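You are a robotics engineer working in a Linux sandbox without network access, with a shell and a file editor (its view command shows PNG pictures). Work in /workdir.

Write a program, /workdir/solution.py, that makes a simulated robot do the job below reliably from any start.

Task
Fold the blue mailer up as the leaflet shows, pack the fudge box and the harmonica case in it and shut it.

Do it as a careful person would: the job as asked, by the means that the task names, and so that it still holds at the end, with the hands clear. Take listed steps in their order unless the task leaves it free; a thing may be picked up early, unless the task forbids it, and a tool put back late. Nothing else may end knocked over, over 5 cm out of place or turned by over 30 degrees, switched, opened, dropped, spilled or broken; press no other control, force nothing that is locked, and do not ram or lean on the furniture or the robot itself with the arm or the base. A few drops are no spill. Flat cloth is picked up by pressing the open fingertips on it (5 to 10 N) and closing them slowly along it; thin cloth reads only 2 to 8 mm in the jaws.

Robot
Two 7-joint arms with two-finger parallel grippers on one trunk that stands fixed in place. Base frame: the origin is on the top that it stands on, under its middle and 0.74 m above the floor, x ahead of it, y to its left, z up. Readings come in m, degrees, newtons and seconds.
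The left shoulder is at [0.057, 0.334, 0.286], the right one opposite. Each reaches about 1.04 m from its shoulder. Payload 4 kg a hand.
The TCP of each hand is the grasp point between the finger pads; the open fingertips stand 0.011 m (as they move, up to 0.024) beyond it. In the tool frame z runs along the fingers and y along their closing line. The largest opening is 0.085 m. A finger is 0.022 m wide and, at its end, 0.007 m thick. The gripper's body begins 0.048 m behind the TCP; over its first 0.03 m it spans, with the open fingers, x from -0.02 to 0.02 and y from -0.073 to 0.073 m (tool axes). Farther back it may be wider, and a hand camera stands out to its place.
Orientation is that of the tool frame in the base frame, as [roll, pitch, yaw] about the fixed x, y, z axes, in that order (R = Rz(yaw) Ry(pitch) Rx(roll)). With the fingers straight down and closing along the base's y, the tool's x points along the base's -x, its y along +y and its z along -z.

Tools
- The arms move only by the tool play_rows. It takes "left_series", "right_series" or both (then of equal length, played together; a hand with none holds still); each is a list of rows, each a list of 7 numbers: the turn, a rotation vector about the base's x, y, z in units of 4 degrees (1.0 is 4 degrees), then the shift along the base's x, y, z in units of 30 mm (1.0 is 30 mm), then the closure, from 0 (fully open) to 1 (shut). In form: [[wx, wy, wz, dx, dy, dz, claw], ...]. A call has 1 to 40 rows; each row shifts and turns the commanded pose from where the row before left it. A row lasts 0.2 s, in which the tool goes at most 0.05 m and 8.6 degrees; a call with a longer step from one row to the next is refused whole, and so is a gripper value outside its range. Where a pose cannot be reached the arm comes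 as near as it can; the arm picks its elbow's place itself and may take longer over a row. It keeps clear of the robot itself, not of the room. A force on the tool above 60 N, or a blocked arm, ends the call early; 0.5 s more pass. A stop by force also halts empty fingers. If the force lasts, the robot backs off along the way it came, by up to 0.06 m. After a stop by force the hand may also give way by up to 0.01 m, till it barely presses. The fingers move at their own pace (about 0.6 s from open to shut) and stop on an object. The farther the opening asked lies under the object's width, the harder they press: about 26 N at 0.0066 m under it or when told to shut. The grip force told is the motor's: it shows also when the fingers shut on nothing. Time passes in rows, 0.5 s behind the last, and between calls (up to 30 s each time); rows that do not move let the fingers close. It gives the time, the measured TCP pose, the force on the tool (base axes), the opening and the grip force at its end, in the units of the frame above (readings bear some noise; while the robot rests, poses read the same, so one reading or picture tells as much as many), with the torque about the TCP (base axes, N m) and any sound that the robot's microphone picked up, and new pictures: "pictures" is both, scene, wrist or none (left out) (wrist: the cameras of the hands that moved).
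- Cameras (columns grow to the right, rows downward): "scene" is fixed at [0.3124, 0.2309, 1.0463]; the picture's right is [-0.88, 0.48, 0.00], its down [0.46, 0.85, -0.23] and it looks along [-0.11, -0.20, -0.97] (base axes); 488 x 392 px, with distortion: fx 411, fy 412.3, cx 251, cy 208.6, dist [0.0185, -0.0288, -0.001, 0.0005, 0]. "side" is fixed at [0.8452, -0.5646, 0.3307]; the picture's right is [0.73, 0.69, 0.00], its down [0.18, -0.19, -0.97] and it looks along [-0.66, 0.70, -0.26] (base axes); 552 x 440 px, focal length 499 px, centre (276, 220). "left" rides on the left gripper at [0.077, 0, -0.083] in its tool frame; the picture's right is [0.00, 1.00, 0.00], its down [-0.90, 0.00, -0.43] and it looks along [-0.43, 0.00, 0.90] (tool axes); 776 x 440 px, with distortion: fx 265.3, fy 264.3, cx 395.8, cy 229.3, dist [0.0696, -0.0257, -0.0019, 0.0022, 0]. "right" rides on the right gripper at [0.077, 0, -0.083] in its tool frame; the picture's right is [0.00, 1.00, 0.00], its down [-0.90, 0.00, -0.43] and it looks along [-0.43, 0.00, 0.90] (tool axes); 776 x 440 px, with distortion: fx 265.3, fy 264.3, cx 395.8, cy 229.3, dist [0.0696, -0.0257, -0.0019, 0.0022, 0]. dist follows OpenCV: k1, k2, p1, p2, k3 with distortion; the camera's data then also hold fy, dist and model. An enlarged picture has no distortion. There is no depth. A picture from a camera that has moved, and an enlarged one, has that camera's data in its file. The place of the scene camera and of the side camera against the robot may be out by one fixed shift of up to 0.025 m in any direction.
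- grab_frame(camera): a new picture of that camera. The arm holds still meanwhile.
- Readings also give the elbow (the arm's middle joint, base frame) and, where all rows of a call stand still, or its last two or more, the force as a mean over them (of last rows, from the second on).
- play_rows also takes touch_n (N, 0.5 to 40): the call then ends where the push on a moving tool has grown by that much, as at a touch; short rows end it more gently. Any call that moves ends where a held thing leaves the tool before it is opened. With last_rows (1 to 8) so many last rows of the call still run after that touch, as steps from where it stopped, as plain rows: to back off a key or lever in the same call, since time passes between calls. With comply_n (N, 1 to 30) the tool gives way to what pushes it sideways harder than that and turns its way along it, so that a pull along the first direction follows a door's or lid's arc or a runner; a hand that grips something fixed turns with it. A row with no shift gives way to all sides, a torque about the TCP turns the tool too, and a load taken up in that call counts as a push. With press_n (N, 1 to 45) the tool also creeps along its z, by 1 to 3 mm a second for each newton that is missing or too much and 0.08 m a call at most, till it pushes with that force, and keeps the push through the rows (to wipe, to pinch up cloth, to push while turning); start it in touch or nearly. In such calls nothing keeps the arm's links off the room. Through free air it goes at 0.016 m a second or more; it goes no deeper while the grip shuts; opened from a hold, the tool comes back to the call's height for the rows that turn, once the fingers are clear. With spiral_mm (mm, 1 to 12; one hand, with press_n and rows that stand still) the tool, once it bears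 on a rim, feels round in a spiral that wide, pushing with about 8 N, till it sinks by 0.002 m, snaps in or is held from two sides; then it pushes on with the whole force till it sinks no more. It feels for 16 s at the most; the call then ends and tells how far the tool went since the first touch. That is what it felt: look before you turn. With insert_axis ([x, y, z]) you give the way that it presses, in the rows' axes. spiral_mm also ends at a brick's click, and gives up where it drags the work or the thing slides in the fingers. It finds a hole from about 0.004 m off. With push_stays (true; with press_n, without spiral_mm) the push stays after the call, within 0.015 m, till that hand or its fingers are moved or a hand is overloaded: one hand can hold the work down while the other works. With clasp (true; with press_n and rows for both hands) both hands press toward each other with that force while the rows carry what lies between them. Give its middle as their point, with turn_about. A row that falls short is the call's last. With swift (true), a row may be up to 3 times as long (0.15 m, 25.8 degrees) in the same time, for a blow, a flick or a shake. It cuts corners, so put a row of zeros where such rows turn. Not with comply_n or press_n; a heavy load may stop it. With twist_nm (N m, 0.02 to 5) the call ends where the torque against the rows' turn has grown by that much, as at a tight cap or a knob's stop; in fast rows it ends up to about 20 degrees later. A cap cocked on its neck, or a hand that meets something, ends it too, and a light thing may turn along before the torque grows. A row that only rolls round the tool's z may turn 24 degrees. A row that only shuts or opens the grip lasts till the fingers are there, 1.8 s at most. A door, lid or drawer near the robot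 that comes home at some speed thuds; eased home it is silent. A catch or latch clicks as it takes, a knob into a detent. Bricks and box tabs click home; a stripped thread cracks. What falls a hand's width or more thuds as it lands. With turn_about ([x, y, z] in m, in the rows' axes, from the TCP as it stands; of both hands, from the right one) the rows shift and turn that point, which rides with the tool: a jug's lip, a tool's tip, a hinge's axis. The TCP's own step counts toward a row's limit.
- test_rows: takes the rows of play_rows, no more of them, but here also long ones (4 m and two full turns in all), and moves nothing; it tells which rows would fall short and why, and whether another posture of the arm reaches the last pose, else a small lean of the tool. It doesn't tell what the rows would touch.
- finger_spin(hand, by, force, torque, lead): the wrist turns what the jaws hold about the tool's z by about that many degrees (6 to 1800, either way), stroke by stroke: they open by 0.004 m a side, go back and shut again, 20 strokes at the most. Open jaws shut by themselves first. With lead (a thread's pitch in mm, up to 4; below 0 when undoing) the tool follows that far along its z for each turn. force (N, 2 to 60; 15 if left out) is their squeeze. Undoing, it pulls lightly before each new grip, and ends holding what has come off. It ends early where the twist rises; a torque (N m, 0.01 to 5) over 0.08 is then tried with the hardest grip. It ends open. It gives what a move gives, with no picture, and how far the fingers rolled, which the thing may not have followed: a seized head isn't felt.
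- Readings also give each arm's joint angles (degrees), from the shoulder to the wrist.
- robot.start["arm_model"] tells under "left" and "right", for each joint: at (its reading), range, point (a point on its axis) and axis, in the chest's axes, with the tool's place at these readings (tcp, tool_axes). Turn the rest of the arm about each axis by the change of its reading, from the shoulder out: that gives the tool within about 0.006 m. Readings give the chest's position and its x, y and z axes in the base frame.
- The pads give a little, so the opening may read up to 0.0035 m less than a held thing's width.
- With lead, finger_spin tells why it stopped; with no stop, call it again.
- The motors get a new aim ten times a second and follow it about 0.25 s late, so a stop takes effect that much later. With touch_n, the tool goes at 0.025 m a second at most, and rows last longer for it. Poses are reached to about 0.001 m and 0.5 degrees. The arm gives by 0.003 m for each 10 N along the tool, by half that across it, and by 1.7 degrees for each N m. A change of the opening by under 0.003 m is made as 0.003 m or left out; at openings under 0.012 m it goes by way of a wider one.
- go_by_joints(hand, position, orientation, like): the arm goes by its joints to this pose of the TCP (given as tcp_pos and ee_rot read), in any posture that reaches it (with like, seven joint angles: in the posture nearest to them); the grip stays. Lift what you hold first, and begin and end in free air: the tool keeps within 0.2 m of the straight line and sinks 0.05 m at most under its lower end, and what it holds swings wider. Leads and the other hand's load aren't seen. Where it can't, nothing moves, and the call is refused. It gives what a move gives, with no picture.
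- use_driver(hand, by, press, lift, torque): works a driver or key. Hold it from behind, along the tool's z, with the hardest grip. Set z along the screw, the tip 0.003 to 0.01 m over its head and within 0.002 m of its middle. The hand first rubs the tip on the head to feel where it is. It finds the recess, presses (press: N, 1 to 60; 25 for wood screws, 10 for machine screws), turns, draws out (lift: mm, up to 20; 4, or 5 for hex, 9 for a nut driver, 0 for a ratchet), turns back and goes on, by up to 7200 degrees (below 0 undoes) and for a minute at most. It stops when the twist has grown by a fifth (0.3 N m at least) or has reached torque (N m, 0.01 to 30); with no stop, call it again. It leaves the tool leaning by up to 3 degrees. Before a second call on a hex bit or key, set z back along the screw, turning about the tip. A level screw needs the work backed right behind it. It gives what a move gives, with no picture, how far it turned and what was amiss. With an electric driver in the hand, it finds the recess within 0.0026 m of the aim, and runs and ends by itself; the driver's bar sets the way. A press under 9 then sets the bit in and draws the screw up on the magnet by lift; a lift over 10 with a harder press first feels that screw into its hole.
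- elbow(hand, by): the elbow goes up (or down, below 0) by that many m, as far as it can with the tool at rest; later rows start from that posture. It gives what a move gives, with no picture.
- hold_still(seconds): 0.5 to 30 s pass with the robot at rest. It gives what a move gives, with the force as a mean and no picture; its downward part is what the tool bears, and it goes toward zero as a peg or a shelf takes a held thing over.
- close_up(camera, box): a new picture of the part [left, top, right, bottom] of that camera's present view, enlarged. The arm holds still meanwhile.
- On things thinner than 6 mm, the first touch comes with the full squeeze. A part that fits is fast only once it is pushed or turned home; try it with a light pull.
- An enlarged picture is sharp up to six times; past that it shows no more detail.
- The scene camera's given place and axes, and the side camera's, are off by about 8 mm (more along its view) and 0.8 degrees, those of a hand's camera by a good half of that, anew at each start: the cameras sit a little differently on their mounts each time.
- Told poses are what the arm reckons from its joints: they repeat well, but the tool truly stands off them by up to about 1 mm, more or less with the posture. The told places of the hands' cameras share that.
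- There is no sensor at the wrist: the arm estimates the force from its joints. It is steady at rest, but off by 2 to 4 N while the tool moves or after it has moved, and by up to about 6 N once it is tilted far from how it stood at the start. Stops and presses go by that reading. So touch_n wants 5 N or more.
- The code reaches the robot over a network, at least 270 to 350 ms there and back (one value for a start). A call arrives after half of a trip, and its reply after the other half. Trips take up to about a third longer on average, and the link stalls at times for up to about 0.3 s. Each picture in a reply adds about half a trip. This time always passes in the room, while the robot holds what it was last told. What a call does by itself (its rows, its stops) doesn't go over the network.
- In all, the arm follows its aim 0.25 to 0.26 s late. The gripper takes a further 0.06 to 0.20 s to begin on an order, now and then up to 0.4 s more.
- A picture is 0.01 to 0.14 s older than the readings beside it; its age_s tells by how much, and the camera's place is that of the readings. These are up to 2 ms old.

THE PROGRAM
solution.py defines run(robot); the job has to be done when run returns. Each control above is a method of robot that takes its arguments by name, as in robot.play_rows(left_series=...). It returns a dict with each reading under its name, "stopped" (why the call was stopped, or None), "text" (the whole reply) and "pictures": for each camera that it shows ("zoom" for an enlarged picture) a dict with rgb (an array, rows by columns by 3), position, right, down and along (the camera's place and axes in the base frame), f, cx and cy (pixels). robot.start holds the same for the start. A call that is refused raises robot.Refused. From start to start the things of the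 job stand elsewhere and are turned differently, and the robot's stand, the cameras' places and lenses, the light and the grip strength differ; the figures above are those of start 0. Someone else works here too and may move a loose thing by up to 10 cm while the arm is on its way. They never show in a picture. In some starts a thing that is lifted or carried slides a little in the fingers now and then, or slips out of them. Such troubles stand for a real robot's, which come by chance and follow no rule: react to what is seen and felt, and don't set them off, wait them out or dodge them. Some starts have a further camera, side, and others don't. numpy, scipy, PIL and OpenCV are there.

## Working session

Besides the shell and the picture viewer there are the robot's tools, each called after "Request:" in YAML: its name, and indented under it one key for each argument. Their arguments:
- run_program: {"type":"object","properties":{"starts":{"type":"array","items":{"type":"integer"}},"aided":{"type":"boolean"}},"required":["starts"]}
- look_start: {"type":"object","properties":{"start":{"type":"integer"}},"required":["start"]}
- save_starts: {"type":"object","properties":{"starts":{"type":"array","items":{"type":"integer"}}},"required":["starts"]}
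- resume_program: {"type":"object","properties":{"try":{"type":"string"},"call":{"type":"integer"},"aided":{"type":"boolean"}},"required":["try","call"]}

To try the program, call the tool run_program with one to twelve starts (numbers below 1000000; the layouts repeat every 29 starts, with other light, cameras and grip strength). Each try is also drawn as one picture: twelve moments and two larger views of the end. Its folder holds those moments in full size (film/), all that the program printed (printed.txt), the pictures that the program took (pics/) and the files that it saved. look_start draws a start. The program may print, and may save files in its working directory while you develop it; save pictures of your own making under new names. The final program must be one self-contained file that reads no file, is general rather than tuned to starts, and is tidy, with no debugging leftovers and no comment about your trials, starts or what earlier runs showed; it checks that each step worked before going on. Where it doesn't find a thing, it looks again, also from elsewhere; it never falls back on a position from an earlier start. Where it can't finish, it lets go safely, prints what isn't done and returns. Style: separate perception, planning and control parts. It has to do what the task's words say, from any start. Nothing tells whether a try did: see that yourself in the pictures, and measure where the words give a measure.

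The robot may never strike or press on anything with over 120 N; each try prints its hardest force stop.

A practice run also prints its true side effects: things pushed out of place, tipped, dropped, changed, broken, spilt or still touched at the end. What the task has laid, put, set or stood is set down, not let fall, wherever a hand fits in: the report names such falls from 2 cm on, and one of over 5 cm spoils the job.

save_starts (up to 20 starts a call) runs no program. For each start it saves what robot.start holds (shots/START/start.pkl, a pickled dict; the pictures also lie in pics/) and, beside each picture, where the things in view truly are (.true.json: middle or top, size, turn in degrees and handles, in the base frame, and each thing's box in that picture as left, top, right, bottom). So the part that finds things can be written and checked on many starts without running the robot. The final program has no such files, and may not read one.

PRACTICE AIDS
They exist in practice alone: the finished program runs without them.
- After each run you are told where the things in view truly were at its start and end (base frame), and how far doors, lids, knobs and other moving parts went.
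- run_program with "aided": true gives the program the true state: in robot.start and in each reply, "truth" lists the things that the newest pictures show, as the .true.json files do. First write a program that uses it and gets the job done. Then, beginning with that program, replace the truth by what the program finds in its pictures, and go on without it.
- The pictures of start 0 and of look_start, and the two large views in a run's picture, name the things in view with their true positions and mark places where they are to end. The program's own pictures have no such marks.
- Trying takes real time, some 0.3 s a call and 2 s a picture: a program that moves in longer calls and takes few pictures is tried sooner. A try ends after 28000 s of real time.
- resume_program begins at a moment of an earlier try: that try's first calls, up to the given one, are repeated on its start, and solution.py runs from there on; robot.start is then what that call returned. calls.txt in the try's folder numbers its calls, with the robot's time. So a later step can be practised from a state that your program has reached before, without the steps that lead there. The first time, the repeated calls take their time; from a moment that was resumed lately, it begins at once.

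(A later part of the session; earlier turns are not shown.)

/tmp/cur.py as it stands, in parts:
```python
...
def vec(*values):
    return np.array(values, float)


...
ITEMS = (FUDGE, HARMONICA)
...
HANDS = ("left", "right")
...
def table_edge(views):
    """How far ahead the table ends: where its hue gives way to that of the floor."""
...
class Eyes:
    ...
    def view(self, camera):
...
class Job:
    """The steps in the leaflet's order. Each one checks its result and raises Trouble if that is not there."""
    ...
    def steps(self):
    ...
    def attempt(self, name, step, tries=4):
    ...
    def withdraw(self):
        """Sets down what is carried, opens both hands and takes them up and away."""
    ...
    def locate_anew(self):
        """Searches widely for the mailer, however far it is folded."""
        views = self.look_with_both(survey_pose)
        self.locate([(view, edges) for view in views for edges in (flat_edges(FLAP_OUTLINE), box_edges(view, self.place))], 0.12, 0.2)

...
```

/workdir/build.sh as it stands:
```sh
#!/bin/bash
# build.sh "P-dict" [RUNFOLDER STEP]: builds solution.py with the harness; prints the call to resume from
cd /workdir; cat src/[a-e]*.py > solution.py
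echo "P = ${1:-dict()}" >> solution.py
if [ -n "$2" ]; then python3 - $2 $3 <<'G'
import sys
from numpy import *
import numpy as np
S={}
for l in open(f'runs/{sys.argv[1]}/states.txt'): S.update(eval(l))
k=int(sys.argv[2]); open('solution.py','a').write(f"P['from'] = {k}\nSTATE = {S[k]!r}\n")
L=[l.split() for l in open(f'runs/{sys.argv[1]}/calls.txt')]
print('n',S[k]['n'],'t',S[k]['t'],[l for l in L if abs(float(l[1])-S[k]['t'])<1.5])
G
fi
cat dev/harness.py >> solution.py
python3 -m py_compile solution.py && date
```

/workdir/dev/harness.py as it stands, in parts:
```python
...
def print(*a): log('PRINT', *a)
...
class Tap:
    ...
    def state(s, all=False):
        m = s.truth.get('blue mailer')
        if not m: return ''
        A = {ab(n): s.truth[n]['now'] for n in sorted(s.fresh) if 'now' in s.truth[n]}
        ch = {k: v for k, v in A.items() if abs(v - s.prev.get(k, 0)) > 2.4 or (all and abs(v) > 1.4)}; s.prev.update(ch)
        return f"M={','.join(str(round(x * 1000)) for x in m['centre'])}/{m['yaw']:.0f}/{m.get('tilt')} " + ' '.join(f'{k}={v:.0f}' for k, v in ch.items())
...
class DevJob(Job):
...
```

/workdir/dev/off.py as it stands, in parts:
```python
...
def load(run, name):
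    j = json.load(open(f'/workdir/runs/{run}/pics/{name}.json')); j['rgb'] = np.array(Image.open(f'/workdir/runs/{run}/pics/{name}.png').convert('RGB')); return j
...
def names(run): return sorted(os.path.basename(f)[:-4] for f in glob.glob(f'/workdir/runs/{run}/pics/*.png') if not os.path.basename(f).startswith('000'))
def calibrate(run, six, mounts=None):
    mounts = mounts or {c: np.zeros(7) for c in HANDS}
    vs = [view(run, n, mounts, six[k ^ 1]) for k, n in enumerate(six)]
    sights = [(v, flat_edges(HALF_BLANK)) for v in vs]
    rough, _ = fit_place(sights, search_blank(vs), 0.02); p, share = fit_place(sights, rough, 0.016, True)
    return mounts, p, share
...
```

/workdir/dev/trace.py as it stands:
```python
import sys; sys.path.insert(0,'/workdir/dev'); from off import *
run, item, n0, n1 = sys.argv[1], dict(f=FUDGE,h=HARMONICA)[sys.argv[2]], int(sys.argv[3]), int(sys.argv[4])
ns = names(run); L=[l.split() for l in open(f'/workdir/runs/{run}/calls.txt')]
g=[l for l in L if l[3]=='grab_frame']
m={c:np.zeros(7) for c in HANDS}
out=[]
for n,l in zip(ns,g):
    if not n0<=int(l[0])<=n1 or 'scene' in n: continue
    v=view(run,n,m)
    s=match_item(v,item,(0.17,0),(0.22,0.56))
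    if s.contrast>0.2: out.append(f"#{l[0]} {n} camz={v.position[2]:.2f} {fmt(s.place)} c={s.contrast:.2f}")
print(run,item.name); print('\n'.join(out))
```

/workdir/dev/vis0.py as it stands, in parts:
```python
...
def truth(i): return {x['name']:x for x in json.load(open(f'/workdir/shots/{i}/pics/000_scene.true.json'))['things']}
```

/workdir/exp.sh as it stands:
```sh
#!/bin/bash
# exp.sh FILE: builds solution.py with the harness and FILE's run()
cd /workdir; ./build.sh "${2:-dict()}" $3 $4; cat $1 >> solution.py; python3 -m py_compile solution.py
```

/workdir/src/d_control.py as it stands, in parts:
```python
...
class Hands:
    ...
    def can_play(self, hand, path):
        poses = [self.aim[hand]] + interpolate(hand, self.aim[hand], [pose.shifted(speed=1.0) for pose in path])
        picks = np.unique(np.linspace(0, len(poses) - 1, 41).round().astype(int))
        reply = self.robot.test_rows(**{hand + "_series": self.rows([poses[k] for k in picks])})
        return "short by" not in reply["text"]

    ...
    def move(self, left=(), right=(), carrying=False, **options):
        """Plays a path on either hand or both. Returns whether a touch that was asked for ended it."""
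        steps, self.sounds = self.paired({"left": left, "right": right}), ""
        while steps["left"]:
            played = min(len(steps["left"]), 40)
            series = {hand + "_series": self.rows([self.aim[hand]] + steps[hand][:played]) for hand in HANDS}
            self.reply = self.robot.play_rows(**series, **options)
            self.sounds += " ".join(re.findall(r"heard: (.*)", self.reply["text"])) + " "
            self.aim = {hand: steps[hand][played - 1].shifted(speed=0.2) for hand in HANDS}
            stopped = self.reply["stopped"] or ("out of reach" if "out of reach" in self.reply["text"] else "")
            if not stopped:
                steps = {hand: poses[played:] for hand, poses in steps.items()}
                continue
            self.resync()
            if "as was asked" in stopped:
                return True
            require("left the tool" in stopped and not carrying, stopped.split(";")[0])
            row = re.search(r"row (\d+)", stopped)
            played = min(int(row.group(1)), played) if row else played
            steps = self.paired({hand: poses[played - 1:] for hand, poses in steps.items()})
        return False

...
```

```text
truly, at the end (base frame, m): blue mailer middle [0.266, 0.009, 0.002], turned 89.0 degrees; fudge box middle [0.269, 0.006, 0.014], turned -91.0 degrees; blue mailer inside top [0.262, 0.009, 0.003], turned 89.0 degrees; harmonica case middle [0.269, 0.011, 0.035], turned 89.0 degrees; blue mailer left wall top middle [0.265, -0.076, 0.067], turned to 89.5 degrees (shut 90.0, open 0.0); blue mailer right wall top middle [0.267, 0.094, 0.066], turned to 91.8 degrees (shut 90.0, open 0.0); blue mailer left front ear middle [0.296, -0.077, 0.033], turned to 89.5 degrees (shut 90.0, open 0.0); blue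 mailer right front ear middle [0.298, 0.094, 0.033], turned to 89.5 degrees (shut 90.0, open 0.0); blue mailer left outer wall middle [0.265, -0.08, 0.034], turned to 89.6 degrees (shut 90.0, open 0.0); blue mailer right outer wall middle [0.268, 0.097, 0.034], turned to 89.6 degrees (shut 90.0, open 0.0); blue mailer left lid wing middle [0.264, -0.064, 0.041], turned to 99.8 degrees (shut 90.0, open 0.0); blue mailer left inner wall middle [0.265, -0.072, 0.035], turned to 89.8 degrees (shut 90.0, open 0.0); blue mailer right lid wing middle [0.266, 0.082, 0.041], turned to 99.9 degrees (shut 90.0, open 0.0); blue mailer right inner wall middle [0.267, 0.09, 0.034], turned to 87.5 degrees (shut 90.0, open 0.0); blue mailer left back ear middle [0.236, -0.076, 0.032], turned to 89.5 degrees (shut 90.0, open 0.0); blue mailer right back ear middle [0.238, 0.094, 0.032], turned to 89.5 degrees (shut 90.0, open 0.0)
truly, parts that move: blue mailer left front ear turns from 90 (shut) to 0 (open) degrees: -0 at the start, -17.7 to 121 on the way, 89.5 at the end; blue mailer left wall top turns from 90 (shut) to 0 (open) degrees: 0 at the start, -0.5 to 93 on the way, 89.5 at the end; blue mailer left inner wall turns from 90 (shut) to 0 (open) degrees: 0 at the start, 0 to 139.2 on the way, 89.8 at the end; blue mailer left outer wall turns from 90 (shut) to 0 (open) degrees: -0 at the start, -0.5 to 90.4 on the way, 89.6 at the end; blue mailer front wall turns from 90 (shut) to 0 (open) degrees: 0 at the start, -7.5 to 143.4 on the way, 89.3 at the end; blue mailer left back ear turns from 90 (shut) to 0 (open) degrees: 0 at the start, -15.8 to 133.1 on the way, 89.5 at the end; blue mailer right front ear turns from 90 (shut) to 0 (open) degrees: -0 at the start, -17.7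 to 116.7 on the way, 89.5 at the end; blue mailer back wall turns from 90 (shut) to 0 (open) degrees: -0 at the start, -0.1 to 143.5 on the way, 91.1 at the end

start 440: the program ran to its end; ended at 787 s after 236 calls; force stops 0; side effects: none; picture: runs/094_start440/film.png
truly, at the start (base frame, m): blue mailer middle [0.211, -0.019, 0.002], turned 114.0 degrees; fudge box middle [0.257, -0.307, 0.011], turned 29.0 degrees; blue mailer inside top [0.208, -0.02, 0.003], turned 114.0 degrees; harmonica case middle [0.288, 0.268, 0.011], turned 4.0 degrees; blue mailer left inner wall middle [0.289, -0.194, 0.002], turned to 0.0 degrees (shut 90.0, open 0.0); blue mailer right front ear middle [0.245, 0.115, 0.002], turned to -0.0 degrees (shut 90.0, open 0.0); blue mailer front wall middle [0.29, 0.016, 0.002], turned to 0.0 degrees (shut 90.0, open 0.0); blue mailer left front ear middle [0.333, -0.084, 0.002], turned to -0.0 degrees (shut 90.0, open 0.0); blue mailer left wall top middle [0.275, -0.162, 0.002], turned to 0.0 degrees (shut 90.0, open 0.0); blue mailer left outer wall middle [0.26, -0.129, 0.002], turned to -0.0 degrees (shut 90.0, open 0.0); blue mailer right outer wall middle [0.162, 0.092, 0.002], turned to -0.0 degrees (shut 90.0, open 0.0); blue mailer right wall top middle [0.148, 0.125, 0.002], turned to 0.0 degrees (shut 90.0, open 0.0); blue mailer right inner wall middle [0.134, 0.157, 0.002], turned to 0.0 degrees (shut 90.0, open 0.0)
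truly, at the end (base frame, m): blue mailer middle [0.267, 0.002, 0.002], turned 88.0 degrees; fudge box middle [0.27, 0.001, 0.014], turned 88.0 degrees; blue mailer inside top [0.263, 0.002, 0.003], turned 88.0 degrees; harmonica case middle [0.267, 0.003, 0.035], turned -92.0 degrees; blue mailer left wall top middle [0.264, -0.083, 0.067], turned to 89.4 degrees (shut 90.0, open 0.0); blue mailer right wall top middle [0.269, 0.088, 0.066], turned to 91.8 degrees (shut 90.0, open 0.0); blue mailer right front ear middle [0.3, 0.087, 0.033], turned to 89.5 degrees (shut 90.0, open 0.0); blue mailer left front ear middle [0.295, -0.084, 0.033], turned to 89.5 degrees (shut 90.0, open 0.0); blue mailer left outer wall middle [0.264, -0.086, 0.034], turned to 89.6 degrees (shut 90.0, open 0.0); blue mailer right outer wall middle [0.27, 0.091, 0.034], turned to 89.6 degrees (shut 90.0, open 0.0); blue mailer left lid wing middle [0.264, -0.07, 0.041], turned to 99.8 degrees (shut 90.0, open 0.0); blue mailer right lid wing middle [0.268, 0.075, 0.041], turned to 99.7 degrees (shut 90.0, open 0.0); blue mailer left inner wall middle [0.265, -0.079, 0.035], turned to 90.0 degrees (shut 90.0, open 0.0); blue mailer right inner wall middle [0.269, 0.084, 0.034], turned to 87.6 degrees (shut 90.0, open 0.0); blue mailer left back ear middle [0.235, -0.082, 0.032], turned to 89.5 degrees (shut 90.0, open 0.0); blue mailer right back ear middle [0.24, 0.088, 0.032], turned to 89.5 degrees (shut 90.0, open 0.0)
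truly, parts that move: blue mailer left inner wall turns from 90 (shut) to 0 (open) degrees: 0 at the start, 0 to 138.8 on the way, 90 at the end; blue mailer right front ear turns from 90 (shut) to 0 (open) degrees: -0 at the start, -15.9 to 119.5 on the way, 89.5 at the end; blue mailer front wall turns from 90 (shut) to 0 (open) degrees: 0 at the start, -6.8 to 142.9 on the way, 89.3 at the end; blue mailer left front ear turns from 90 (shut) to 0 (open) degrees: -0 at the start, -15.9 to 121.2 on the way, 89.5 at the end; blue mailer left wall top turns from 90 (shut) to 0 (open) degrees: 0 at the start, -0.4 to 92.8 on the way, 89.4 at the end; blue mailer left outer wall turns from 90 (shut) to 0 (open) degrees: -0 at the start, -0.2 to 90.4 on the way, 89.6 at the end; blue mailer right outer wall turns from 90 (shut) to 0 (open) degrees: -0 at the start, -0.1 to 90.4 on the way, 89.6 at the end; blue mailer right wall top turns from 90 (shut) to 0 (open) degrees: 0 at the start, 0 to 94.8 on the way, 91.8 at the end

start 441: the program ran to its end; ended at 733 s after 212 calls; force stops 0; side effects: none; picture: runs/094_start441/film.png
truly, at the start (base frame, m): blue mailer middle [0.166, 0.154, 0.002], turned 88.0 degrees; fudge box middle [0.069, -0.172, 0.011], turned -34.0 degrees; blue mailer inside top [0.162, 0.154, 0.003], turned 88.0 degrees; harmonica case middle [0.257, 0.479, 0.011], turned 123.0 degrees; blue mailer left front ear middle [0.247, 0.042, 0.002], turned to -0.0 degrees (shut 90.0, open 0.0); blue mailer front wall middle [0.252, 0.151, 0.002], turned to 0.0 degrees (shut 90.0, open 0.0); blue mailer left outer wall middle [0.162, 0.033, 0.002], turned to -0.0 degrees (shut 90.0, open 0.0); blue mailer left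 wall top middle [0.161, -0.003, 0.002], turned to 0.0 degrees (shut 90.0, open 0.0); blue mailer left inner wall middle [0.16, -0.038, 0.002], turned to 0.0 degrees (shut 90.0, open 0.0); blue mailer right front ear middle [0.255, 0.26, 0.002], turned to -0.0 degrees (shut 90.0, open 0.0); blue mailer right inner wall middle [0.173, 0.346, 0.002], turned to 0.0 degrees (shut 90.0, open 0.0); blue mailer left back ear middle [0.077, 0.048, 0.002], turned to 0.0 degrees (shut 90.0, open 0.0); blue mailer right wall top middle [0.171, 0.311, 0.002], turned to 0.0 degrees (shut 90.0, open 0.0); blue mailer back wall middle [0.079, 0.157, 0.002], turned to -0.0 degrees (shut 90.0, open 0.0); blue mailer right outer wall middle [0.17, 0.275, 0.002], turned to -0.0 degrees (shut 90.0, open 0.0)
truly, at the end (base frame, m): blue mailer middle [0.26, 0.005, 0.002], turned 89.0 degrees; fudge box middle [0.265, 0.005, 0.014], turned 89.0 degrees; blue mailer inside top [0.256, 0.005, 0.003], turned 89.0 degrees; harmonica case middle [0.263, 0.005, 0.035], turned -90.0 degrees; blue mailer left wall top middle [0.259, -0.08, 0.066], turned to 91.3 degrees (shut 90.0, open 0.0); blue mailer right wall top middle [0.262, 0.09, 0.066], turned to 91.8 degrees (shut 90.0, open 0.0); blue mailer left front ear middle [0.29, -0.081, 0.033], turned to 89.5 degrees (shut 90.0, open 0.0); blue mailer right front ear middle [0.292, 0.09, 0.033], turned to 89.5 degrees (shut 90.0, open 0.0); blue mailer left outer wall middle [0.259, -0.084, 0.034], turned to 89.6 degrees (shut 90.0, open 0.0); blue mailer right outer wall middle [0.262, 0.093, 0.034], turned to 89.6 degrees (shut 90.0, open 0.0); blue mailer left lid wing middle [0.258, -0.068, 0.041], turned to 99.8 degrees (shut 90.0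, open 0.0); blue mailer right lid wing middle [0.26, 0.078, 0.041], turned to 99.8 degrees (shut 90.0, open 0.0); blue mailer left inner wall middle [0.259, -0.077, 0.034], turned to 88.1 degrees (shut 90.0, open 0.0); blue mailer right inner wall middle [0.262, 0.086, 0.034], turned to 87.6 degrees (shut 90.0, open 0.0); blue mailer left back ear middle [0.23, -0.08, 0.032], turned to 89.5 degrees (shut 90.0, open 0.0); blue mailer right back ear middle [0.232, 0.09, 0.032], turned to 89.5 degrees (shut 90.0, open 0.0)
truly, parts that move: blue mailer left front ear turns from 90 (shut) to 0 (open) degrees: -0 at the start, -20.5 to 121.9 on the way, 89.5 at the end; blue mailer front wall turns from 90 (shut) to 0 (open) degrees: 0 at the start, -6.6 to 144.6 on the way, 89.3 at the end; blue mailer left outer wall turns from 90 (shut) to 0 (open) degrees: -0 at the start, -0.3 to 90.4 on the way, 89.6 at the end; blue mailer left wall top turns from 90 (shut) to 0 (open) degrees: 0 at the start, -0.5 to 94.4 on the way, 91.3 at the end; blue mailer left inner wall turns from 90 (shut) to 0 (open) degrees: 0 at the start, 0 to 138.4 on the way, 88.1 at the end; blue mailer right front ear turns from 90 (shut) to 0 (open) degrees: -0 at the start, -20.5 to 119.5 on the way, 89.5 at the end; blue mailer right inner wall turns from 90 (shut) to 0 (open) degrees: 0 at the start, 0 to 139.2 on the way, 87.6 at the end; blue mailer left back ear turns from 90 (shut) to 0 (open) degrees: 0 at the start, -16.8 to 132.5 on the way, 89.5 at the end

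start 442: the program ran to its end; ended at 677 s after 193 calls; force stops 0; side effects: none; picture: runs/094_start442/film.png
truly, at the start (base frame, m): blue mailer middle [0.237, 0.097, 0.002], turned 119.0 degrees; fudge box middle [0.227, -0.32, 0.011], turned 112.0 degrees; blue mailer inside top [0.233, 0.095, 0.003], turned 119.0 degrees; harmonica case middle [0.208, 0.441, 0.011], turned -16.0 degrees; blue mailer left front ear middle [0.364, 0.044, 0.002], turned to -0.0 degrees (shut 90.0, open 0.0); blue mailer left wall top middle [0.314, -0.04, 0.002], turned to 0.0 degrees (shut 90.0, open 0.0); blue mailer left outer wall middle [0.296, -0.009, 0.002], turned to -0.0 degrees (shut 90.0, open 0.0); blue mailer left inner wall middle [0.331, -0.071, 0.002], turned to 0.0 degrees (shut 90.0, open 0.0); blue mailer front wall middle [0.312, 0.139, 0.002], turned to 0.0 degrees (shut 90.0, open 0.0); blue mailer left back ear middle [0.216, -0.04, 0.002], turned to 0.0 degrees (shut 90.0, open 0.0); blue mailer back wall middle [0.161, 0.054, 0.002], turned to -0.0 degrees (shut 90.0, open 0.0); blue mailer left lid wing middle [0.137, -0.075, 0.002], turned to 0.0 degrees (shut 90.0, open 0.0); blue mailer right front ear middle [0.258, 0.233, 0.002], turned to -0.0 degrees (shut 90.0, open 0.0); blue mailer right outer wall middle [0.178, 0.202, 0.002], turned to -0.0 degrees (shut 90.0, open 0.0); blue mailer lid middle [0.087, 0.013, 0.002], turned to -0.0 degrees (shut 90.0, open 0.0); blue mailer right back ear middle [0.109, 0.15, 0.002], turned to 0.0 degrees (shut 90.0, open 0.0)
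truly, at the end (base frame, m): blue mailer middle [0.268, 0.008, 0.002], turned 90.0 degrees; fudge box middle [0.271, 0.007, 0.014], turned -90.0 degrees; blue mailer inside top [0.264, 0.008, 0.003], turned 90.0 degrees; harmonica case middle [0.267, 0.007, 0.035], turned -89.0 degrees; blue mailer left wall top middle [0.268, -0.077, 0.067], turned to 88.4 degrees (shut 90.0, open 0.0); blue mailer right wall top middle [0.267, 0.093, 0.066], turned to 91.8 degrees (shut 90.0, open 0.0); blue mailer left front ear middle [0.298, -0.077, 0.033], turned to 89.5 degrees (shut 90.0, open 0.0); blue mailer right front ear middle [0.298, 0.093, 0.033], turned to 89.5 degrees (shut 90.0, open 0.0); blue mailer left outer wall middle [0.268, -0.08, 0.034], turned to 89.6 degrees (shut 90.0, open 0.0); blue mailer right outer wall middle [0.267, 0.097, 0.034], turned to 89.6 degrees (shut 90.0, open 0.0); blue mailer left lid wing middle [0.266, -0.065, 0.041], turned to 99.9 degrees (shut 90.0, open 0.0); blue mailer left inner wall middle [0.268, -0.073, 0.035], turned to 90.9 degrees (shut 90.0, open 0.0); blue mailer right lid wing middle [0.266, 0.081, 0.041], turned to 99.8 degrees (shut 90.0, open 0.0); blue mailer right inner wall middle [0.267, 0.089, 0.034], turned to 87.5 degrees (shut 90.0, open 0.0); blue mailer left back ear middle [0.238, -0.077, 0.032], turned to 89.5 degrees (shut 90.0, open 0.0); blue mailer right back ear middle [0.238, 0.093, 0.032], turned to 89.5 degrees (shut 90.0, open 0.0)
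truly, parts that move: blue mailer left front ear turns from 90 (shut) to 0 (open) degrees: -0 at the start, -13.8 to 123.6 on the way, 89.5 at the end; blue mailer left wall top turns from 90 (shut) to 0 (open) degrees: 0 at the start, -0.5 to 92.4 on the way, 88.4 at the end; blue mailer left outer wall turns from 90 (shut) to 0 (open) degrees: -0 at the start, -0 to 90.4 on the way, 89.6 at the end; blue mailer left inner wall turns from 90 (shut) to 0 (open) degrees: 0 at the start, 0 to 138.6 on the way, 90.9 at the end; blue mailer front wall turns from 90 (shut) to 0 (open) degrees: 0 at the start, -6.9 to 142.1 on the way, 89.2 at the end; blue mailer left back ear turns from 90 (shut) to 0 (open) degrees: 0 at the start, -16.2 to 132.7 on the way, 89.5 at the end; blue mailer back wall turns from 90 (shut) to 0 (open) degrees: -0 at the start, -0.1 to 143.7 on the way, 91.1 at the end; blue mailer left lid wing turns from 90 (shut) to 0 (open) degrees: 0 at the start, 0 to 172 on the way, 99.9 at the end

start 443: the program ran to its end; ended at 730 s after 215 calls; force stops 0; side effects: none; picture: runs/094_start443/film.png
truly, at the start (base frame, m): blue mailer middle [0.26, 0.055, 0.002], turned 119.0 degrees; fudge box middle [0.211, -0.35, 0.011], turned -89.0 degrees; blue mailer inside top [0.257, 0.053, 0.003], turned 119.0 degrees; harmonica case middle [0.283, 0.412, 0.011], turned 75.0 degrees; blue mailer left wall top middle [0.337, -0.082, 0.002], turned to 0.0 degrees (shut 90.0, open 0.0); blue mailer left outer wall middle [0.319, -0.05, 0.002], turned to -0.0 degrees (shut 90.0, open 0.0); blue mailer left front ear middle [0.388, 0.002, 0.002], turned to -0.0 degrees (shut 90.0, open 0.0); blue mailer left inner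 wall middle [0.354, -0.112, 0.002], turned to 0.0 degrees (shut 90.0, open 0.0); blue mailer right front ear middle [0.281, 0.192, 0.002], turned to -0.0 degrees (shut 90.0, open 0.0); blue mailer front wall middle [0.335, 0.097, 0.002], turned to 0.0 degrees (shut 90.0, open 0.0); blue mailer left back ear middle [0.239, -0.081, 0.002], turned to 0.0 degrees (shut 90.0, open 0.0); blue mailer back wall middle [0.185, 0.013, 0.002], turned to -0.0 degrees (shut 90.0, open 0.0); blue mailer left lid wing middle [0.16, -0.117, 0.002], turned to 0.0 degrees (shut 90.0, open 0.0); blue mailer right outer wall middle [0.201, 0.161, 0.002], turned to -0.0 degrees (shut 90.0, open 0.0); blue mailer right wall top middle [0.183, 0.192, 0.002], turned to 0.0 degrees (shut 90.0, open 0.0); blue mailer right inner wall middle [0.166, 0.223, 0.002], turned to 0.0 degrees (shut 90.0, open 0.0)
truly, at the end (base frame, m): blue mailer middle [0.264, 0.005, 0.002], turned 88.0 degrees; fudge box middle [0.267, 0.006, 0.014], turned 89.0 degrees; blue mailer inside top [0.26, 0.005, 0.003], turned 88.0 degrees; harmonica case middle [0.265, 0.009, 0.035], turned -91.0 degrees; blue mailer left wall top middle [0.261, -0.08, 0.067], turned to 89.4 degrees (shut 90.0, open 0.0); blue mailer right wall top middle [0.266, 0.09, 0.066], turned to 92.1 degrees (shut 90.0, open 0.0); blue mailer left front ear middle [0.292, -0.081, 0.033], turned to 89.5 degrees (shut 90.0, open 0.0); blue mailer right front ear middle [0.296, 0.09, 0.033], turned to 89.5 degrees (shut 90.0, open 0.0); blue mailer left outer wall middle [0.261, -0.083, 0.034], turned to 89.6 degrees (shut 90.0, open 0.0); blue mailer right outer wall middle [0.266, 0.094, 0.034], turned to 89.6 degrees (shut 90.0, open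 0.0); blue mailer left lid wing middle [0.26, -0.067, 0.041], turned to 100.0 degrees (shut 90.0, open 0.0); blue mailer left inner wall middle [0.261, -0.076, 0.035], turned to 90.0 degrees (shut 90.0, open 0.0); blue mailer right lid wing middle [0.264, 0.078, 0.041], turned to 99.9 degrees (shut 90.0, open 0.0); blue mailer right inner wall middle [0.266, 0.087, 0.034], turned to 87.3 degrees (shut 90.0, open 0.0); blue mailer left back ear middle [0.232, -0.079, 0.032], turned to 89.5 degrees (shut 90.0, open 0.0); blue mailer right back ear middle [0.236, 0.091, 0.032], turned to 89.5 degrees (shut 90.0, open 0.0)
truly, parts that move: blue mailer left wall top turns from 90 (shut) to 0 (open) degrees: 0 at the start, -0.5 to 92.8 on the way, 89.4 at the end; blue mailer left outer wall turns from 90 (shut) to 0 (open) degrees: -0 at the start, -0.3 to 90.5 on the way, 89.6 at the end; blue mailer left front ear turns from 90 (shut) to 0 (open) degrees: -0 at the start, -18.7 to 121.6 on the way, 89.5 at the end; blue mailer left inner wall turns from 90 (shut) to 0 (open) degrees: 0 at the start, 0 to 139.1 on the way, 90 at the end; blue mailer right front ear turns from 90 (shut) to 0 (open) degrees: -0 at the start, -18.7 to 118.9 on the way, 89.5 at the end; blue mailer front wall turns from 90 (shut) to 0 (open) degrees: 0 at the start, -7.2 to 143.8 on the way, 89.3 at the end; blue mailer left back ear turns from 90 (shut) to 0 (open) degrees: 0 at the start, -16 to 130.7 on the way, 89.5 at the end; blue mailer back wall turns from 90 (shut) to 0 (open) degrees: -0 at the start, -0.1 to 143.6 on the way, 91.1 at the end

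start 444: the program ran to its end; ended at 708 s after 200 calls; force stops 0; side effects: none; picture: runs/094_start444/film.png
truly, at the start (base frame, m): blue mailer middle [0.223, 0.097, 0.002], turned 97.0 degrees; fudge box middle [0.072, -0.207, 0.011], turned -32.0 degrees; blue mailer inside top [0.219, 0.097, 0.003], turned 97.0 degrees; harmonica case middle [0.255, 0.404, 0.011], turned 96.0 degrees; blue mailer left front ear middle [0.321, -0.001, 0.002], turned to -0.0 degrees (shut 90.0, open 0.0); blue mailer front wall middle [0.309, 0.107, 0.002], turned to 0.0 degrees (shut 90.0, open 0.0); blue mailer left outer wall middle [0.237, -0.023, 0.002], turned to -0.0 degrees (shut 90.0, open 0.0); blue mailer left wall top middle [0.242, -0.059, 0.002], turned to 0.0 degrees (shut 90.0, open 0.0); blue mailer left inner wall middle [0.246, -0.094, 0.002], turned to 0.0 degrees (shut 90.0, open 0.0); blue mailer left back ear middle [0.151, -0.021, 0.002], turned to 0.0 degrees (shut 90.0, open 0.0); blue mailer right front ear middle [0.295, 0.215, 0.002], turned to -0.0 degrees (shut 90.0, open 0.0); blue mailer back wall middle [0.137, 0.087, 0.002], turned to -0.0 degrees (shut 90.0, open 0.0); blue mailer right inner wall middle [0.201, 0.288, 0.002], turned to 0.0 degrees (shut 90.0, open 0.0); blue mailer right outer wall middle [0.21, 0.217, 0.002], turned to -0.0 degrees (shut 90.0, open 0.0); blue mailer right wall top middle [0.205, 0.253, 0.002], turned to 0.0 degrees (shut 90.0, open 0.0); blue mailer left lid wing middle [0.065, -0.023, 0.002], turned to 0.0 degrees (shut 90.0, open 0.0)
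truly, at the end (base frame, m): blue mailer middle [0.268, 0.007, 0.002], turned 88.0 degrees; fudge box middle [0.271, 0.004, 0.014], turned 88.0 degrees; blue mailer inside top [0.264, 0.008, 0.003], turned 88.0 degrees; harmonica case middle [0.268, 0.009, 0.035], turned -92.0 degrees; blue mailer left wall top middle [0.265, -0.078, 0.067], turned to 89.2 degrees (shut 90.0, open 0.0); blue mailer right wall top middle [0.271, 0.093, 0.066], turned to 91.6 degrees (shut 90.0, open 0.0); blue mailer left front ear middle [0.295, -0.079, 0.033], turned to 89.5 degrees (shut 90.0, open 0.0); blue mailer right front ear middle [0.302, 0.091, 0.033], turned to 89.5 degrees (shut 90.0, open 0.0); blue mailer left outer wall middle [0.265, -0.081, 0.034], turned to 89.6 degrees (shut 90.0, open 0.0); blue mailer right outer wall middle [0.272, 0.096, 0.034], turned to 89.6 degrees (shut 90.0, open 0.0); blue mailer left lid wing middle [0.264, -0.065, 0.041], turned to 99.9 degrees (shut 90.0, open 0.0); blue mailer left inner wall middle [0.265, -0.074, 0.035], turned to 90.2 degrees (shut 90.0, open 0.0); blue mailer right lid wing middle [0.27, 0.08, 0.041], turned to 99.9 degrees (shut 90.0, open 0.0); blue mailer right inner wall middle [0.271, 0.089, 0.034], turned to 87.7 degrees (shut 90.0, open 0.0); blue mailer left back ear middle [0.235, -0.077, 0.032], turned to 89.5 degrees (shut 90.0, open 0.0); blue mailer right back ear middle [0.242, 0.094, 0.032], turned to 89.5 degrees (shut 90.0, open 0.0)
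truly, parts that move: blue mailer left front ear turns from 90 (shut) to 0 (open) degrees: -0 at the start, -15.6 to 120.5 on the way, 89.5 at the end; blue mailer front wall turns from 90 (shut) to 0 (open) degrees: 0 at the start, -7.2 to 142.9 on the way, 89.2 at the end; blue mailer left outer wall turns from 90 (shut) to 0 (open) degrees: -0 at the start, -0.1 to 90.4 on the way, 89.6 at the end; blue mailer left wall top turns from 90 (shut) to 0 (open) degrees: 0 at the start, -0.4 to 92.6 on the way, 89.2 at the end; blue mailer left inner wall turns from 90 (shut) to 0 (open) degrees: 0 at the start, 0 to 138.9 on the way, 90.2 at the end; blue mailer left back ear turns from 90 (shut) to 0 (open) degrees: 0 at the start, -18.9 to 130.8 on the way, 89.5 at the end; blue mailer right front ear turns from 90 (shut) to 0 (open) degrees: -0 at the start, -15.6 to 119.4 on the way, 89.5 at the end; blue mailer back wall turns from 90 (shut) to 0 (open) degrees: -0 at the start, -0.1 to 144.9 on the way, 91.1 at the end

start 445: the program ran to its end; ended at 742 s after 222 calls; force stops 0; side effects: none; picture: runs/094_start445/film.png
truly, at the start (base frame, m): blue mailer middle [0.257, 0.104, 0.002], turned 83.0 degrees; fudge box middle [0.096, -0.209, 0.011], turned 55.0 degrees; blue mailer inside top [0.253, 0.104, 0.003], turned 83.0 degrees; harmonica case middle [0.18, 0.355, 0.011], turned 180.0 degrees; blue mailer left front ear middle [0.328, -0.015, 0.002], turned to -0.0 degrees (shut 90.0, open 0.0); blue mailer front wall middle [0.342, 0.093, 0.002], turned to 0.0 degrees (shut 90.0, open 0.0); blue mailer left outer wall middle [0.242, -0.017, 0.002], turned to -0.0 degrees (shut 90.0, open 0.0); blue mailer left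 wall top middle [0.237, -0.052, 0.002], turned to 0.0 degrees (shut 90.0, open 0.0); blue mailer left inner wall middle [0.233, -0.087, 0.002], turned to 0.0 degrees (shut 90.0, open 0.0); blue mailer right front ear middle [0.355, 0.201, 0.002], turned to -0.0 degrees (shut 90.0, open 0.0); blue mailer left back ear middle [0.159, 0.006, 0.002], turned to 0.0 degrees (shut 90.0, open 0.0); blue mailer back wall middle [0.171, 0.114, 0.002], turned to -0.0 degrees (shut 90.0, open 0.0); blue mailer right outer wall middle [0.272, 0.224, 0.002], turned to -0.0 degrees (shut 90.0, open 0.0); blue mailer right wall top middle [0.276, 0.259, 0.002], turned to 0.0 degrees (shut 90.0, open 0.0); blue mailer right inner wall middle [0.281, 0.294, 0.002], turned to 0.0 degrees (shut 90.0, open 0.0); blue mailer right back ear middle [0.186, 0.222, 0.002], turned to 0.0 degrees (shut 90.0, open 0.0)
truly, at the end (base frame, m): blue mailer middle [0.268, 0.008, 0.002], turned 88.0 degrees; fudge box middle [0.271, 0.005, 0.014], turned 88.0 degrees; blue mailer inside top [0.264, 0.008, 0.003], turned 88.0 degrees; harmonica case middle [0.267, 0.007, 0.035], turned 88.0 degrees; blue mailer right wall top middle [0.271, 0.093, 0.067], turned to 88.6 degrees (shut 90.0, open 0.0); blue mailer left wall top middle [0.265, -0.078, 0.067], turned to 90.9 degrees (shut 90.0, open 0.0); blue mailer right front ear middle [0.301, 0.092, 0.033], turned to 89.5 degrees (shut 90.0, open 0.0); blue mailer left front ear middle [0.295, -0.079, 0.033], turned to 89.5 degrees (shut 90.0, open 0.0); blue mailer right outer wall middle [0.271, 0.096, 0.034], turned to 89.6 degrees (shut 90.0, open 0.0); blue mailer left outer wall middle [0.265, -0.081, 0.034], turned to 89.6 degrees (shut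 90.0, open 0.0); blue mailer right lid wing middle [0.269, 0.081, 0.041], turned to 99.8 degrees (shut 90.0, open 0.0); blue mailer left lid wing middle [0.264, -0.065, 0.041], turned to 99.8 degrees (shut 90.0, open 0.0); blue mailer right inner wall middle [0.271, 0.089, 0.035], turned to 90.7 degrees (shut 90.0, open 0.0); blue mailer left inner wall middle [0.265, -0.074, 0.034], turned to 88.5 degrees (shut 90.0, open 0.0); blue mailer right back ear middle [0.241, 0.094, 0.032], turned to 89.5 degrees (shut 90.0, open 0.0); blue mailer left back ear middle [0.235, -0.076, 0.032], turned to 89.5 degrees (shut 90.0, open 0.0)
truly, parts that move: blue mailer left front ear turns from 90 (shut) to 0 (open) degrees: -0 at the start, -15.4 to 120.8 on the way, 89.5 at the end; blue mailer front wall turns from 90 (shut) to 0 (open) degrees: 0 at the start, -7.3 to 142.8 on the way, 89.3 at the end; blue mailer left outer wall turns from 90 (shut) to 0 (open) degrees: -0 at the start, -0.1 to 90.4 on the way, 89.6 at the end; blue mailer left wall top turns from 90 (shut) to 0 (open) degrees: 0 at the start, -0.4 to 94.5 on the way, 90.9 at the end; blue mailer left inner wall turns from 90 (shut) to 0 (open) degrees: 0 at the start, -0.1 to 138.3 on the way, 88.5 at the end; blue mailer right front ear turns from 90 (shut) to 0 (open) degrees: -0 at the start, -15.4 to 124.7 on the way, 89.5 at the end; blue mailer left back ear turns from 90 (shut) to 0 (open) degrees: 0 at the start, -16 to 132.4 on the way, 89.5 at the end; blue mailer back wall turns from 90 (shut) to 0 (open) degrees: -0 at the start, -0.2 to 143.6 on the way, 91.1 at the end
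```

View /workdir/runs/094_start438/film.png

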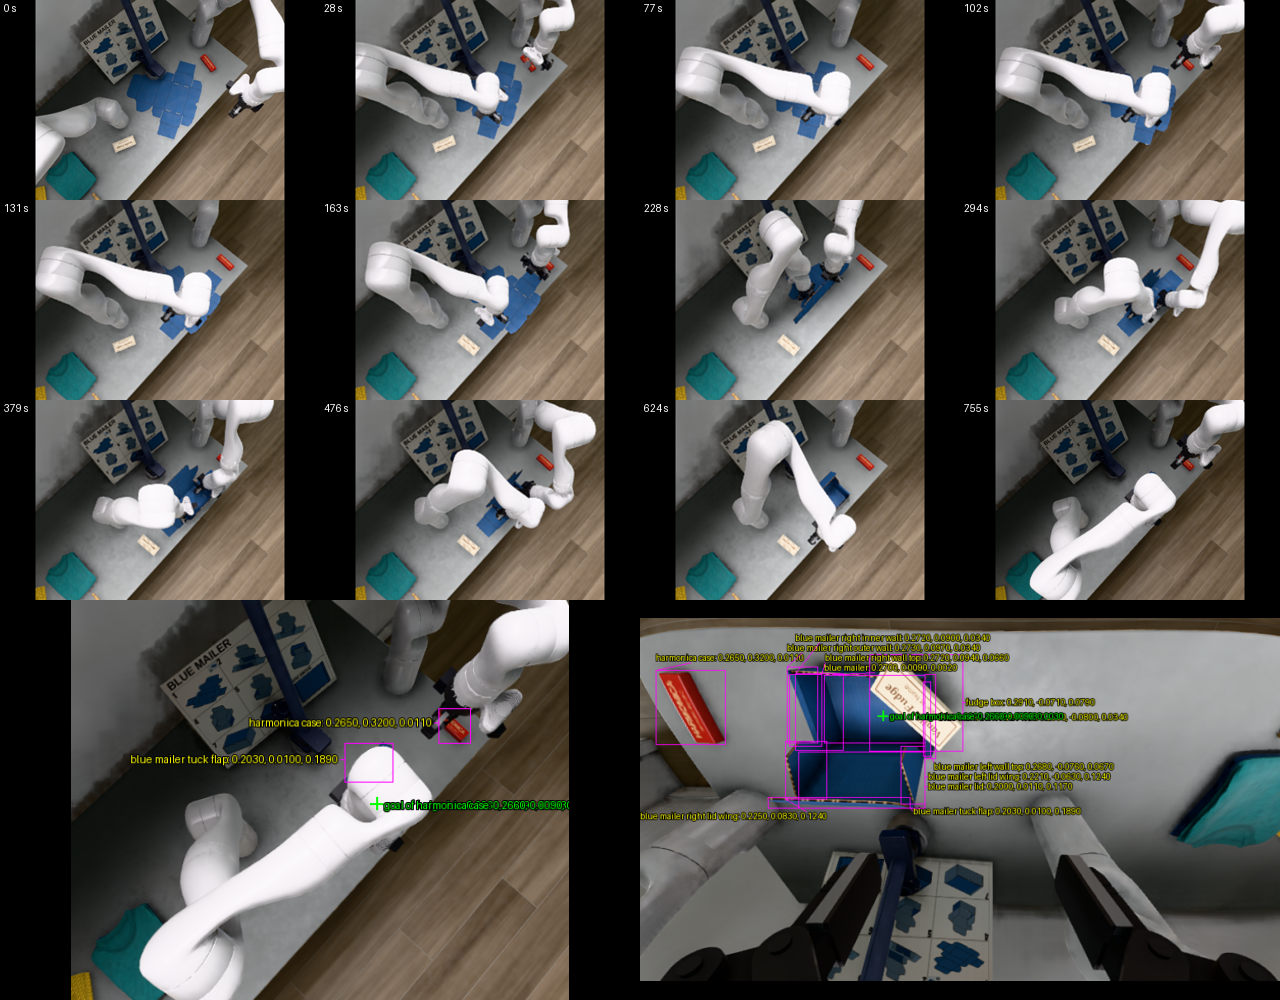

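```bash
cd /workdir; sed -n '140,245p' runs/094_start438/calls.txt | sed 's/ s / /; s/play_rows/P/; s/grab_frame/G/; s/test_rows/T/' | tr '\n' ';'; echo; python3 dev/trace.py 094_start438 f 135 200; ls runs/094_start438/film
```

```text
140 514.5 P;141 517.4 P;142 518.4 P;143 520.8 P;144 523.9 P;145 526.3 P;146 529.9 P;147 533.6 P;148 535.4 P;149 535.7 G;150 536.4 G;151 541.6 P;152 550.6 P;153 556.4 P;154 559.1 P;155 559.5 G;156 562.8 P;157 567.6 P;158 571.7 P;159 580.6 P;160 586.5 P;161 588.9 P;162 589.3 G;163 592.7 P;164 598.7 P;165 607.6 P;166 613.3 P;167 617.6 P;168 618.9 P;169 619.3 G;170 619.9 G;171 623.9 P;172 624.3 T;173 627.0 P;174 627.3 G;175 629.4 P;176 631.4 P;177 634.3 P;178 638.6 P;179 640.1 P;180 643.5 P;181 645.0 P;182 646.5 P;183 646.8 G;184 648.9 P;185 649.2 T;186 652.3 P;187 654.1 P;188 654.5 T;189 659.2 P;190 661.1 P;191 661.5 G;192 662.1 G;193 669.8 P;194 670.2 G;195 670.7 G;196 674.4 P;197 674.8 T;198 677.2 P;199 677.6 G;200 679.7 P;201 681.8 P;202 683.9 P;203 686.5 P;204 688.0 P;205 691.1 P;206 692.7 P;207 694.3 P;208 694.7 G;209 696.9 P;210 698.9 P;211 701.0 P;212 704.5 P;213 705.5 P;214 707.3 P;215 707.6 T;216 712.3 P;217 714.5 P;218 714.9 G;219 715.5 G;220 722.4 P;221 722.8 G;222 723.4 G;223 726.1 P;224 727.8 P;225 728.2 T;226 730.3 P;227 732.0 P;228 732.5 T;229 734.7 P;230 735.8 P;231 736.2 G;232 736.9 G;233 743.7 P;234 744.1 G;235 744.6 G;236 746.6 P;237 748.3 P;238 748.7 T;239 750.8 P;240 752.4 P;241 752.8 T;242 755.1 P;
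094_start438 fudge box
#150 190_right camz=0.28 (263.6,-326.9,4.0) c=0.33
#170 212_right camz=0.28 (264.0,-327.2,4.0) c=0.33
#174 217_right camz=0.19 (264.0,-320.9,4.0) c=0.35
#183 226_right camz=0.22 (198.1,-161.7,2.0) c=0.39
#191 235_left camz=0.42 (197.0,-152.0,1.0) c=0.37
#192 236_right camz=0.42 (205.0,-163.0,0.0) c=0.38
#194 238_left camz=0.28 (202.0,-147.0,1.0) c=0.39
#195 239_right camz=0.28 (198.0,-161.0,0.0) c=0.36
#199 243_right camz=0.17 (200.3,-161.7,4.0) c=0.32
00_0s.png
01_28s.png
02_77s.png
03_102s.png
04_131s.png
05_163s.png
06_228s.png
07_294s.png
08_379s.png
09_476s.png
10_624s.png
11_755s.png
```

```bash
cd /workdir && sed -n 1,75p dev/harness.py | cut -c1-230; python3 - <<'E'
import sys; sys.path.insert(0,'/workdir/dev'); from off import *
run='094_start438'; ns=names(run)
m,p,share=calibrate(run,ns[:6]); print({k:v.round(5).tolist() for k,v in m.items()},p,share)
print(table_edge([view(run,n,m,ns[k^1]) for k,n in enumerate(ns[:6])][4:]))
E
```

```text
# ---- development harness
import builtins, pickle, time as _time
P = globals().get('P', {}); STATE = globals().get('STATE')
np.set_printoptions(precision=3, suppress=True, linewidth=200)
def log(*a):
    with open('log.txt', 'a') as f: builtins.print(*a, file=f)
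def print(*a): log('PRINT', *a)
ab = lambda n: ''.join(w[0] for w in n.split()).upper() if ' ' in n else n
class Tap:
    """Wraps the robot: counts calls, keeps the truth and the odd texts."""
    def __init__(s, robot): s.r = robot; s.start = robot.start; s.Refused = robot.Refused; s.truth = {}; s.fresh = set(); s.n = 0; s.prev = {}; s.t = 0; s.note('start', robot.start)
    def note(s, name, r):
        t = r.get('truth'); s.t = r.get('time', s.t)
        if t:
            t = t['things'] if isinstance(t, dict) else t
            s.fresh = {x['name'].replace('blue mailer ', '') for x in t}
            for x in t:
                o = s.truth.get(x['name'].replace('blue mailer ', ''))
                if o and x['name'] in ('blue mailer', 'fudge box', 'harmonica case') and not getattr(s.job, 'carried', None) and np.linalg.norm(np.subtract(x['centre'], o['centre'])) > 0.012:
                    log(f"   #{s.n} MOVED {x['name']} {o['centre']}/{o['yaw']:.0f} -> {x['centre']}/{x['yaw']:.0f}/{x.get('tilt')}")
                s.truth[x['name'].replace('blue mailer ', '')] = x
        ex = [l for l in r.get('text', '').split('\n') if l and not l.startswith(('time:', 'left_', 'right_', 'chest ', 'left joints', 'right joints', 'stops so far', 'truth'))]
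        if ex and name in ('play_rows', 'go_by_joints', 'test_rows') and not (len(ex) == 1 and 'left the tool' in ex[0] and not getattr(s.job, 'carried', None)): log(f'   #{s.n} {name}:', ' / '.join(ex)[:P.get('txt', 260)])
    def __getattr__(s, name):
        def call(**kw):
            r = getattr(s.r, name)(**kw); s.n += 1; s.note(name, r); return r
        return call
    def pose(s, name):
        m = s.truth.get(name); return None if m is None else vec(m['centre'][0], m['centre'][1], m['yaw'])
    def state(s, all=False):
        m = s.truth.get('blue mailer')
        if not m: return ''
        A = {ab(n): s.truth[n]['now'] for n in sorted(s.fresh) if 'now' in s.truth[n]}
        ch = {k: v for k, v in A.items() if abs(v - s.prev.get(k, 0)) > 2.4 or (all and abs(v) > 1.4)}; s.prev.update(ch)
        return f"M={','.join(str(round(x * 1000)) for x in m['centre'])}/{m['yaw']:.0f}/{m.get('tilt')} " + ' '.join(f'{k}={v:.0f}' for k, v in ch.items())
fmt = lambda p: 'None' if p is None else f'({p[0] * 1000:.1f},{p[1] * 1000:.1f},{p[2]:.1f})'
def err(tap, name, p, period=360):
    t = tap.pose(name)
    if t is None or p is None or name not in tap.fresh: return ''
    d = p - t; d[2] = (d[2] + period / 2) % period - period / 2; return ' err' + fmt(d)
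if P.get('emul'):
    work_place = lambda edge: vec(0.255 if edge > 0.35 else edge - 0.02, 0.01, 90)
    swinging_place = lambda edge: work_place(edge) + vec(0.015, 0, 0)
    drawn_out = lambda edge: vec(0.34, 0.01, 90) if edge > 0.35 else vec(edge + 0.04, 0.135, 90)
if P.get('goal'): work_place = lambda edge: vec(*P['goal'])
if P.get('patch'): exec(P['patch'])
_fit, _stray, _search_top, _inside = fit_place, stray_blue, match_item, share_inside
class DevJob(Job):
    def __init__(s, robot):
        s.sim = type(robot).__name__ == 'Sim'; s.tap = tap = Tap(robot); tap.job = s; s.shots = []; s.k = 0; s.tag = ''
        if 'left_tcp_pos' not in tap.start: tap.start = tap.hold_still(seconds=0.5)
        Job.__init__(s, tap); G = globals(); view, move = s.eyes.view, s.hands.move
        def logged_move(left=(), right=(), **kw):
            try: return move(left, right, **kw)
            finally:
                H = s.hands; who = ('L' if left else '') + ('R' if right else '')
                if s.sim or P.get('moves', 1) and (min([p.p[2] for p in list(left) + list(right)]) < 0.15):
                    log(f"  #{tap.n} t={tap.t:.0f} {who}", ' '.join(h[0] + str(np.round(H.force(h)).astype(int).tolist()).replace(' ', '') + f'w{H.opening(h):.1f}' for h in HANDS), tap.state() if s.sim or P.get('live') else '')
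                if s.sim:
                    r = robot; T = {k: v for k, v in r.touch.items() if P.get('pads') or 'pad' not in k}
                    if T or r.warn: log('        ', ' '.join(f'{k}={v:.0f}' for k, v in T.items()), '| !', ' '.join(f'{k}={v:.0f}' for k, v in r.warn.items()))
                    r.reset_log()
        s.hands.move = logged_move
        if s.sim:
            class V:
                def blue_share(v, p): return 0
            s.eyes.view = lambda cam: V()
            G.update(search_near=lambda *a: tap.pose('blue mailer'), fit_place=lambda *a: (tap.pose('blue mailer') + P.get('bias', 0), 1), search_blank=lambda v: tap.pose('blue mailer'), table_edge=lambda v: robot.edge,
                     match_item=lambda v, item, *a: Sight(tap.pose(item.name), 1), stray_blue=lambda *a: 0, share_inside=lambda *a: 1, box_edges=lambda *a: None)
            return
        def saved_view(cam):
            v = view(cam); s.k += 1; v.k = s.k
            pic = dict(v.picture); pic['rgb'] = cv2.imencode('.png', np.asarray(pic['rgb']))[1].tobytes()
{'left': [-0.00341, -0.00139, 0.00981, 0.00698, 0.00294, -0.00508, 0.21457], 'right': [8e-05, 0.00071, -0.01324, -0.00035, -0.00103, -0.00997, 0.3393]} [  0.205  -0.025 116.007] 0.9756888168557536
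0.37383151156416883
```

```bash
cd /workdir && cat > dev/x_joint.py <<'E'
def run(robot):
    job = DevJob(robot); H = job.hands; tap = job.tap
    job.edge = P['edge']; job.place = vec(*P['box'])
    for c, m in P['mounts'].items(): job.eyes.mounts[c][:] = m
    job.items = {i: vec(*P['items'][i.name[0]]) for i in ITEMS if i.name[0] in P['items']}
    job.names = [n for n, _ in Job.steps(job)]
    note = tap.note
    def jl(name, r):
        if 'right_joint angles' in r and name != 'grab_frame' and name != 'test_rows':
            log(f'      J#{tap.n}', *(f"{h[0]}{np.round(r[h + '_joint angles']).astype(int).tolist()} e{np.round(np.array(r[h + '_elbow']) * 1000).astype(int).tolist()}" for h in P.get('hands', HANDS)), 'tcp', np.round(np.array(r['right_tcp_pos']) * 1000).astype(int).tolist())
    def n2(name, r): note(name, r); jl(name, r)
    tap.note = n2; jl('start', tap.start)
    if P.get('withdraw'):
        job.withdraw(); job.locate_anew()
    for name, step in Job.steps(job)[P['first']:P['last'] + 1]:
        if not job.attempt(name, step): break
    log('== end', job.tap.state(True), {i.name: (job.tap.truth.get(i.name) or {}).get('centre') for i in ITEMS})
E
cat > dev/j438.sh <<'E'
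#!/bin/bash
cd /workdir; ./exp.sh dev/x_joint.py "dict(tries=${1:-1},txt=700,live=1,moves=0,hands=['right'],withdraw=1,edge=0.374,box=(0.27,0.009,89),items=dict(f=(0.198,-0.1617,2),h=(0.265,0.32,-4)),mounts={'left': [-0.00341, -0.00139, 0.00981, 0.00698, 0.00294, -0.00508, 0.21457], 'right': [8e-05, 0.00071, -0.01324, -0.00035, -0.00103, -0.00997, 0.3393]},first=12,last=${2:-12})"
E
chmod +x dev/j438.sh; dev/j438.sh; python3 - <<'E'
import pickle,glob
f=sorted(glob.glob('/workdir/shots/*/start.pkl'))[0]; d=pickle.load(open(f,'rb'))
m=d['arm_model']['right']
for k,v in m.items(): print(k, v if not isinstance(v,list) or not isinstance(v[0],dict) else '')
for j in m.get('joints',[]): print(j)
E
```

```text
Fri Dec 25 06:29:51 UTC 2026
at [-8.85, 20.9, -44.12, 96.47, 15.45, 68.92, 140.98]
range [[-175.0, 175.0], [-126.0, 126.0], [-175.0, 175.0], [2.0, 145.0], [-175.0, 175.0], [-117.0, 117.0], [-175.0, 175.0]]
point [[0.06, -0.33, -0.1283], [0.0592, -0.3353, 0.0], [0.1324, -0.3532, 0.1966], [0.2031, -0.3595, 0.3947], [0.3509, -0.232, 0.3213], [0.4276, -0.1696, 0.2832], [0.4275, -0.1695, 0.1157]]
axis [[0.0, 0.0, 1.0], [0.1538, 0.9881, 0.0], [-0.3525, 0.0549, -0.9342], [-0.5323, 0.8093, 0.2484], [-0.7251, -0.5872, 0.3597], [-0.6294, 0.7771, -0.0001], [-0.0001, 0.0001, 1.0]]
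slides [False, False, False, False, False, False, False]
tcp [0.4275, -0.1695, -0.0263]
tool_axes [[-1.0, 0.0002, -0.0001], [0.0002, 1.0, -0.0001], [0.0001, -0.0001, -1.0]]
```

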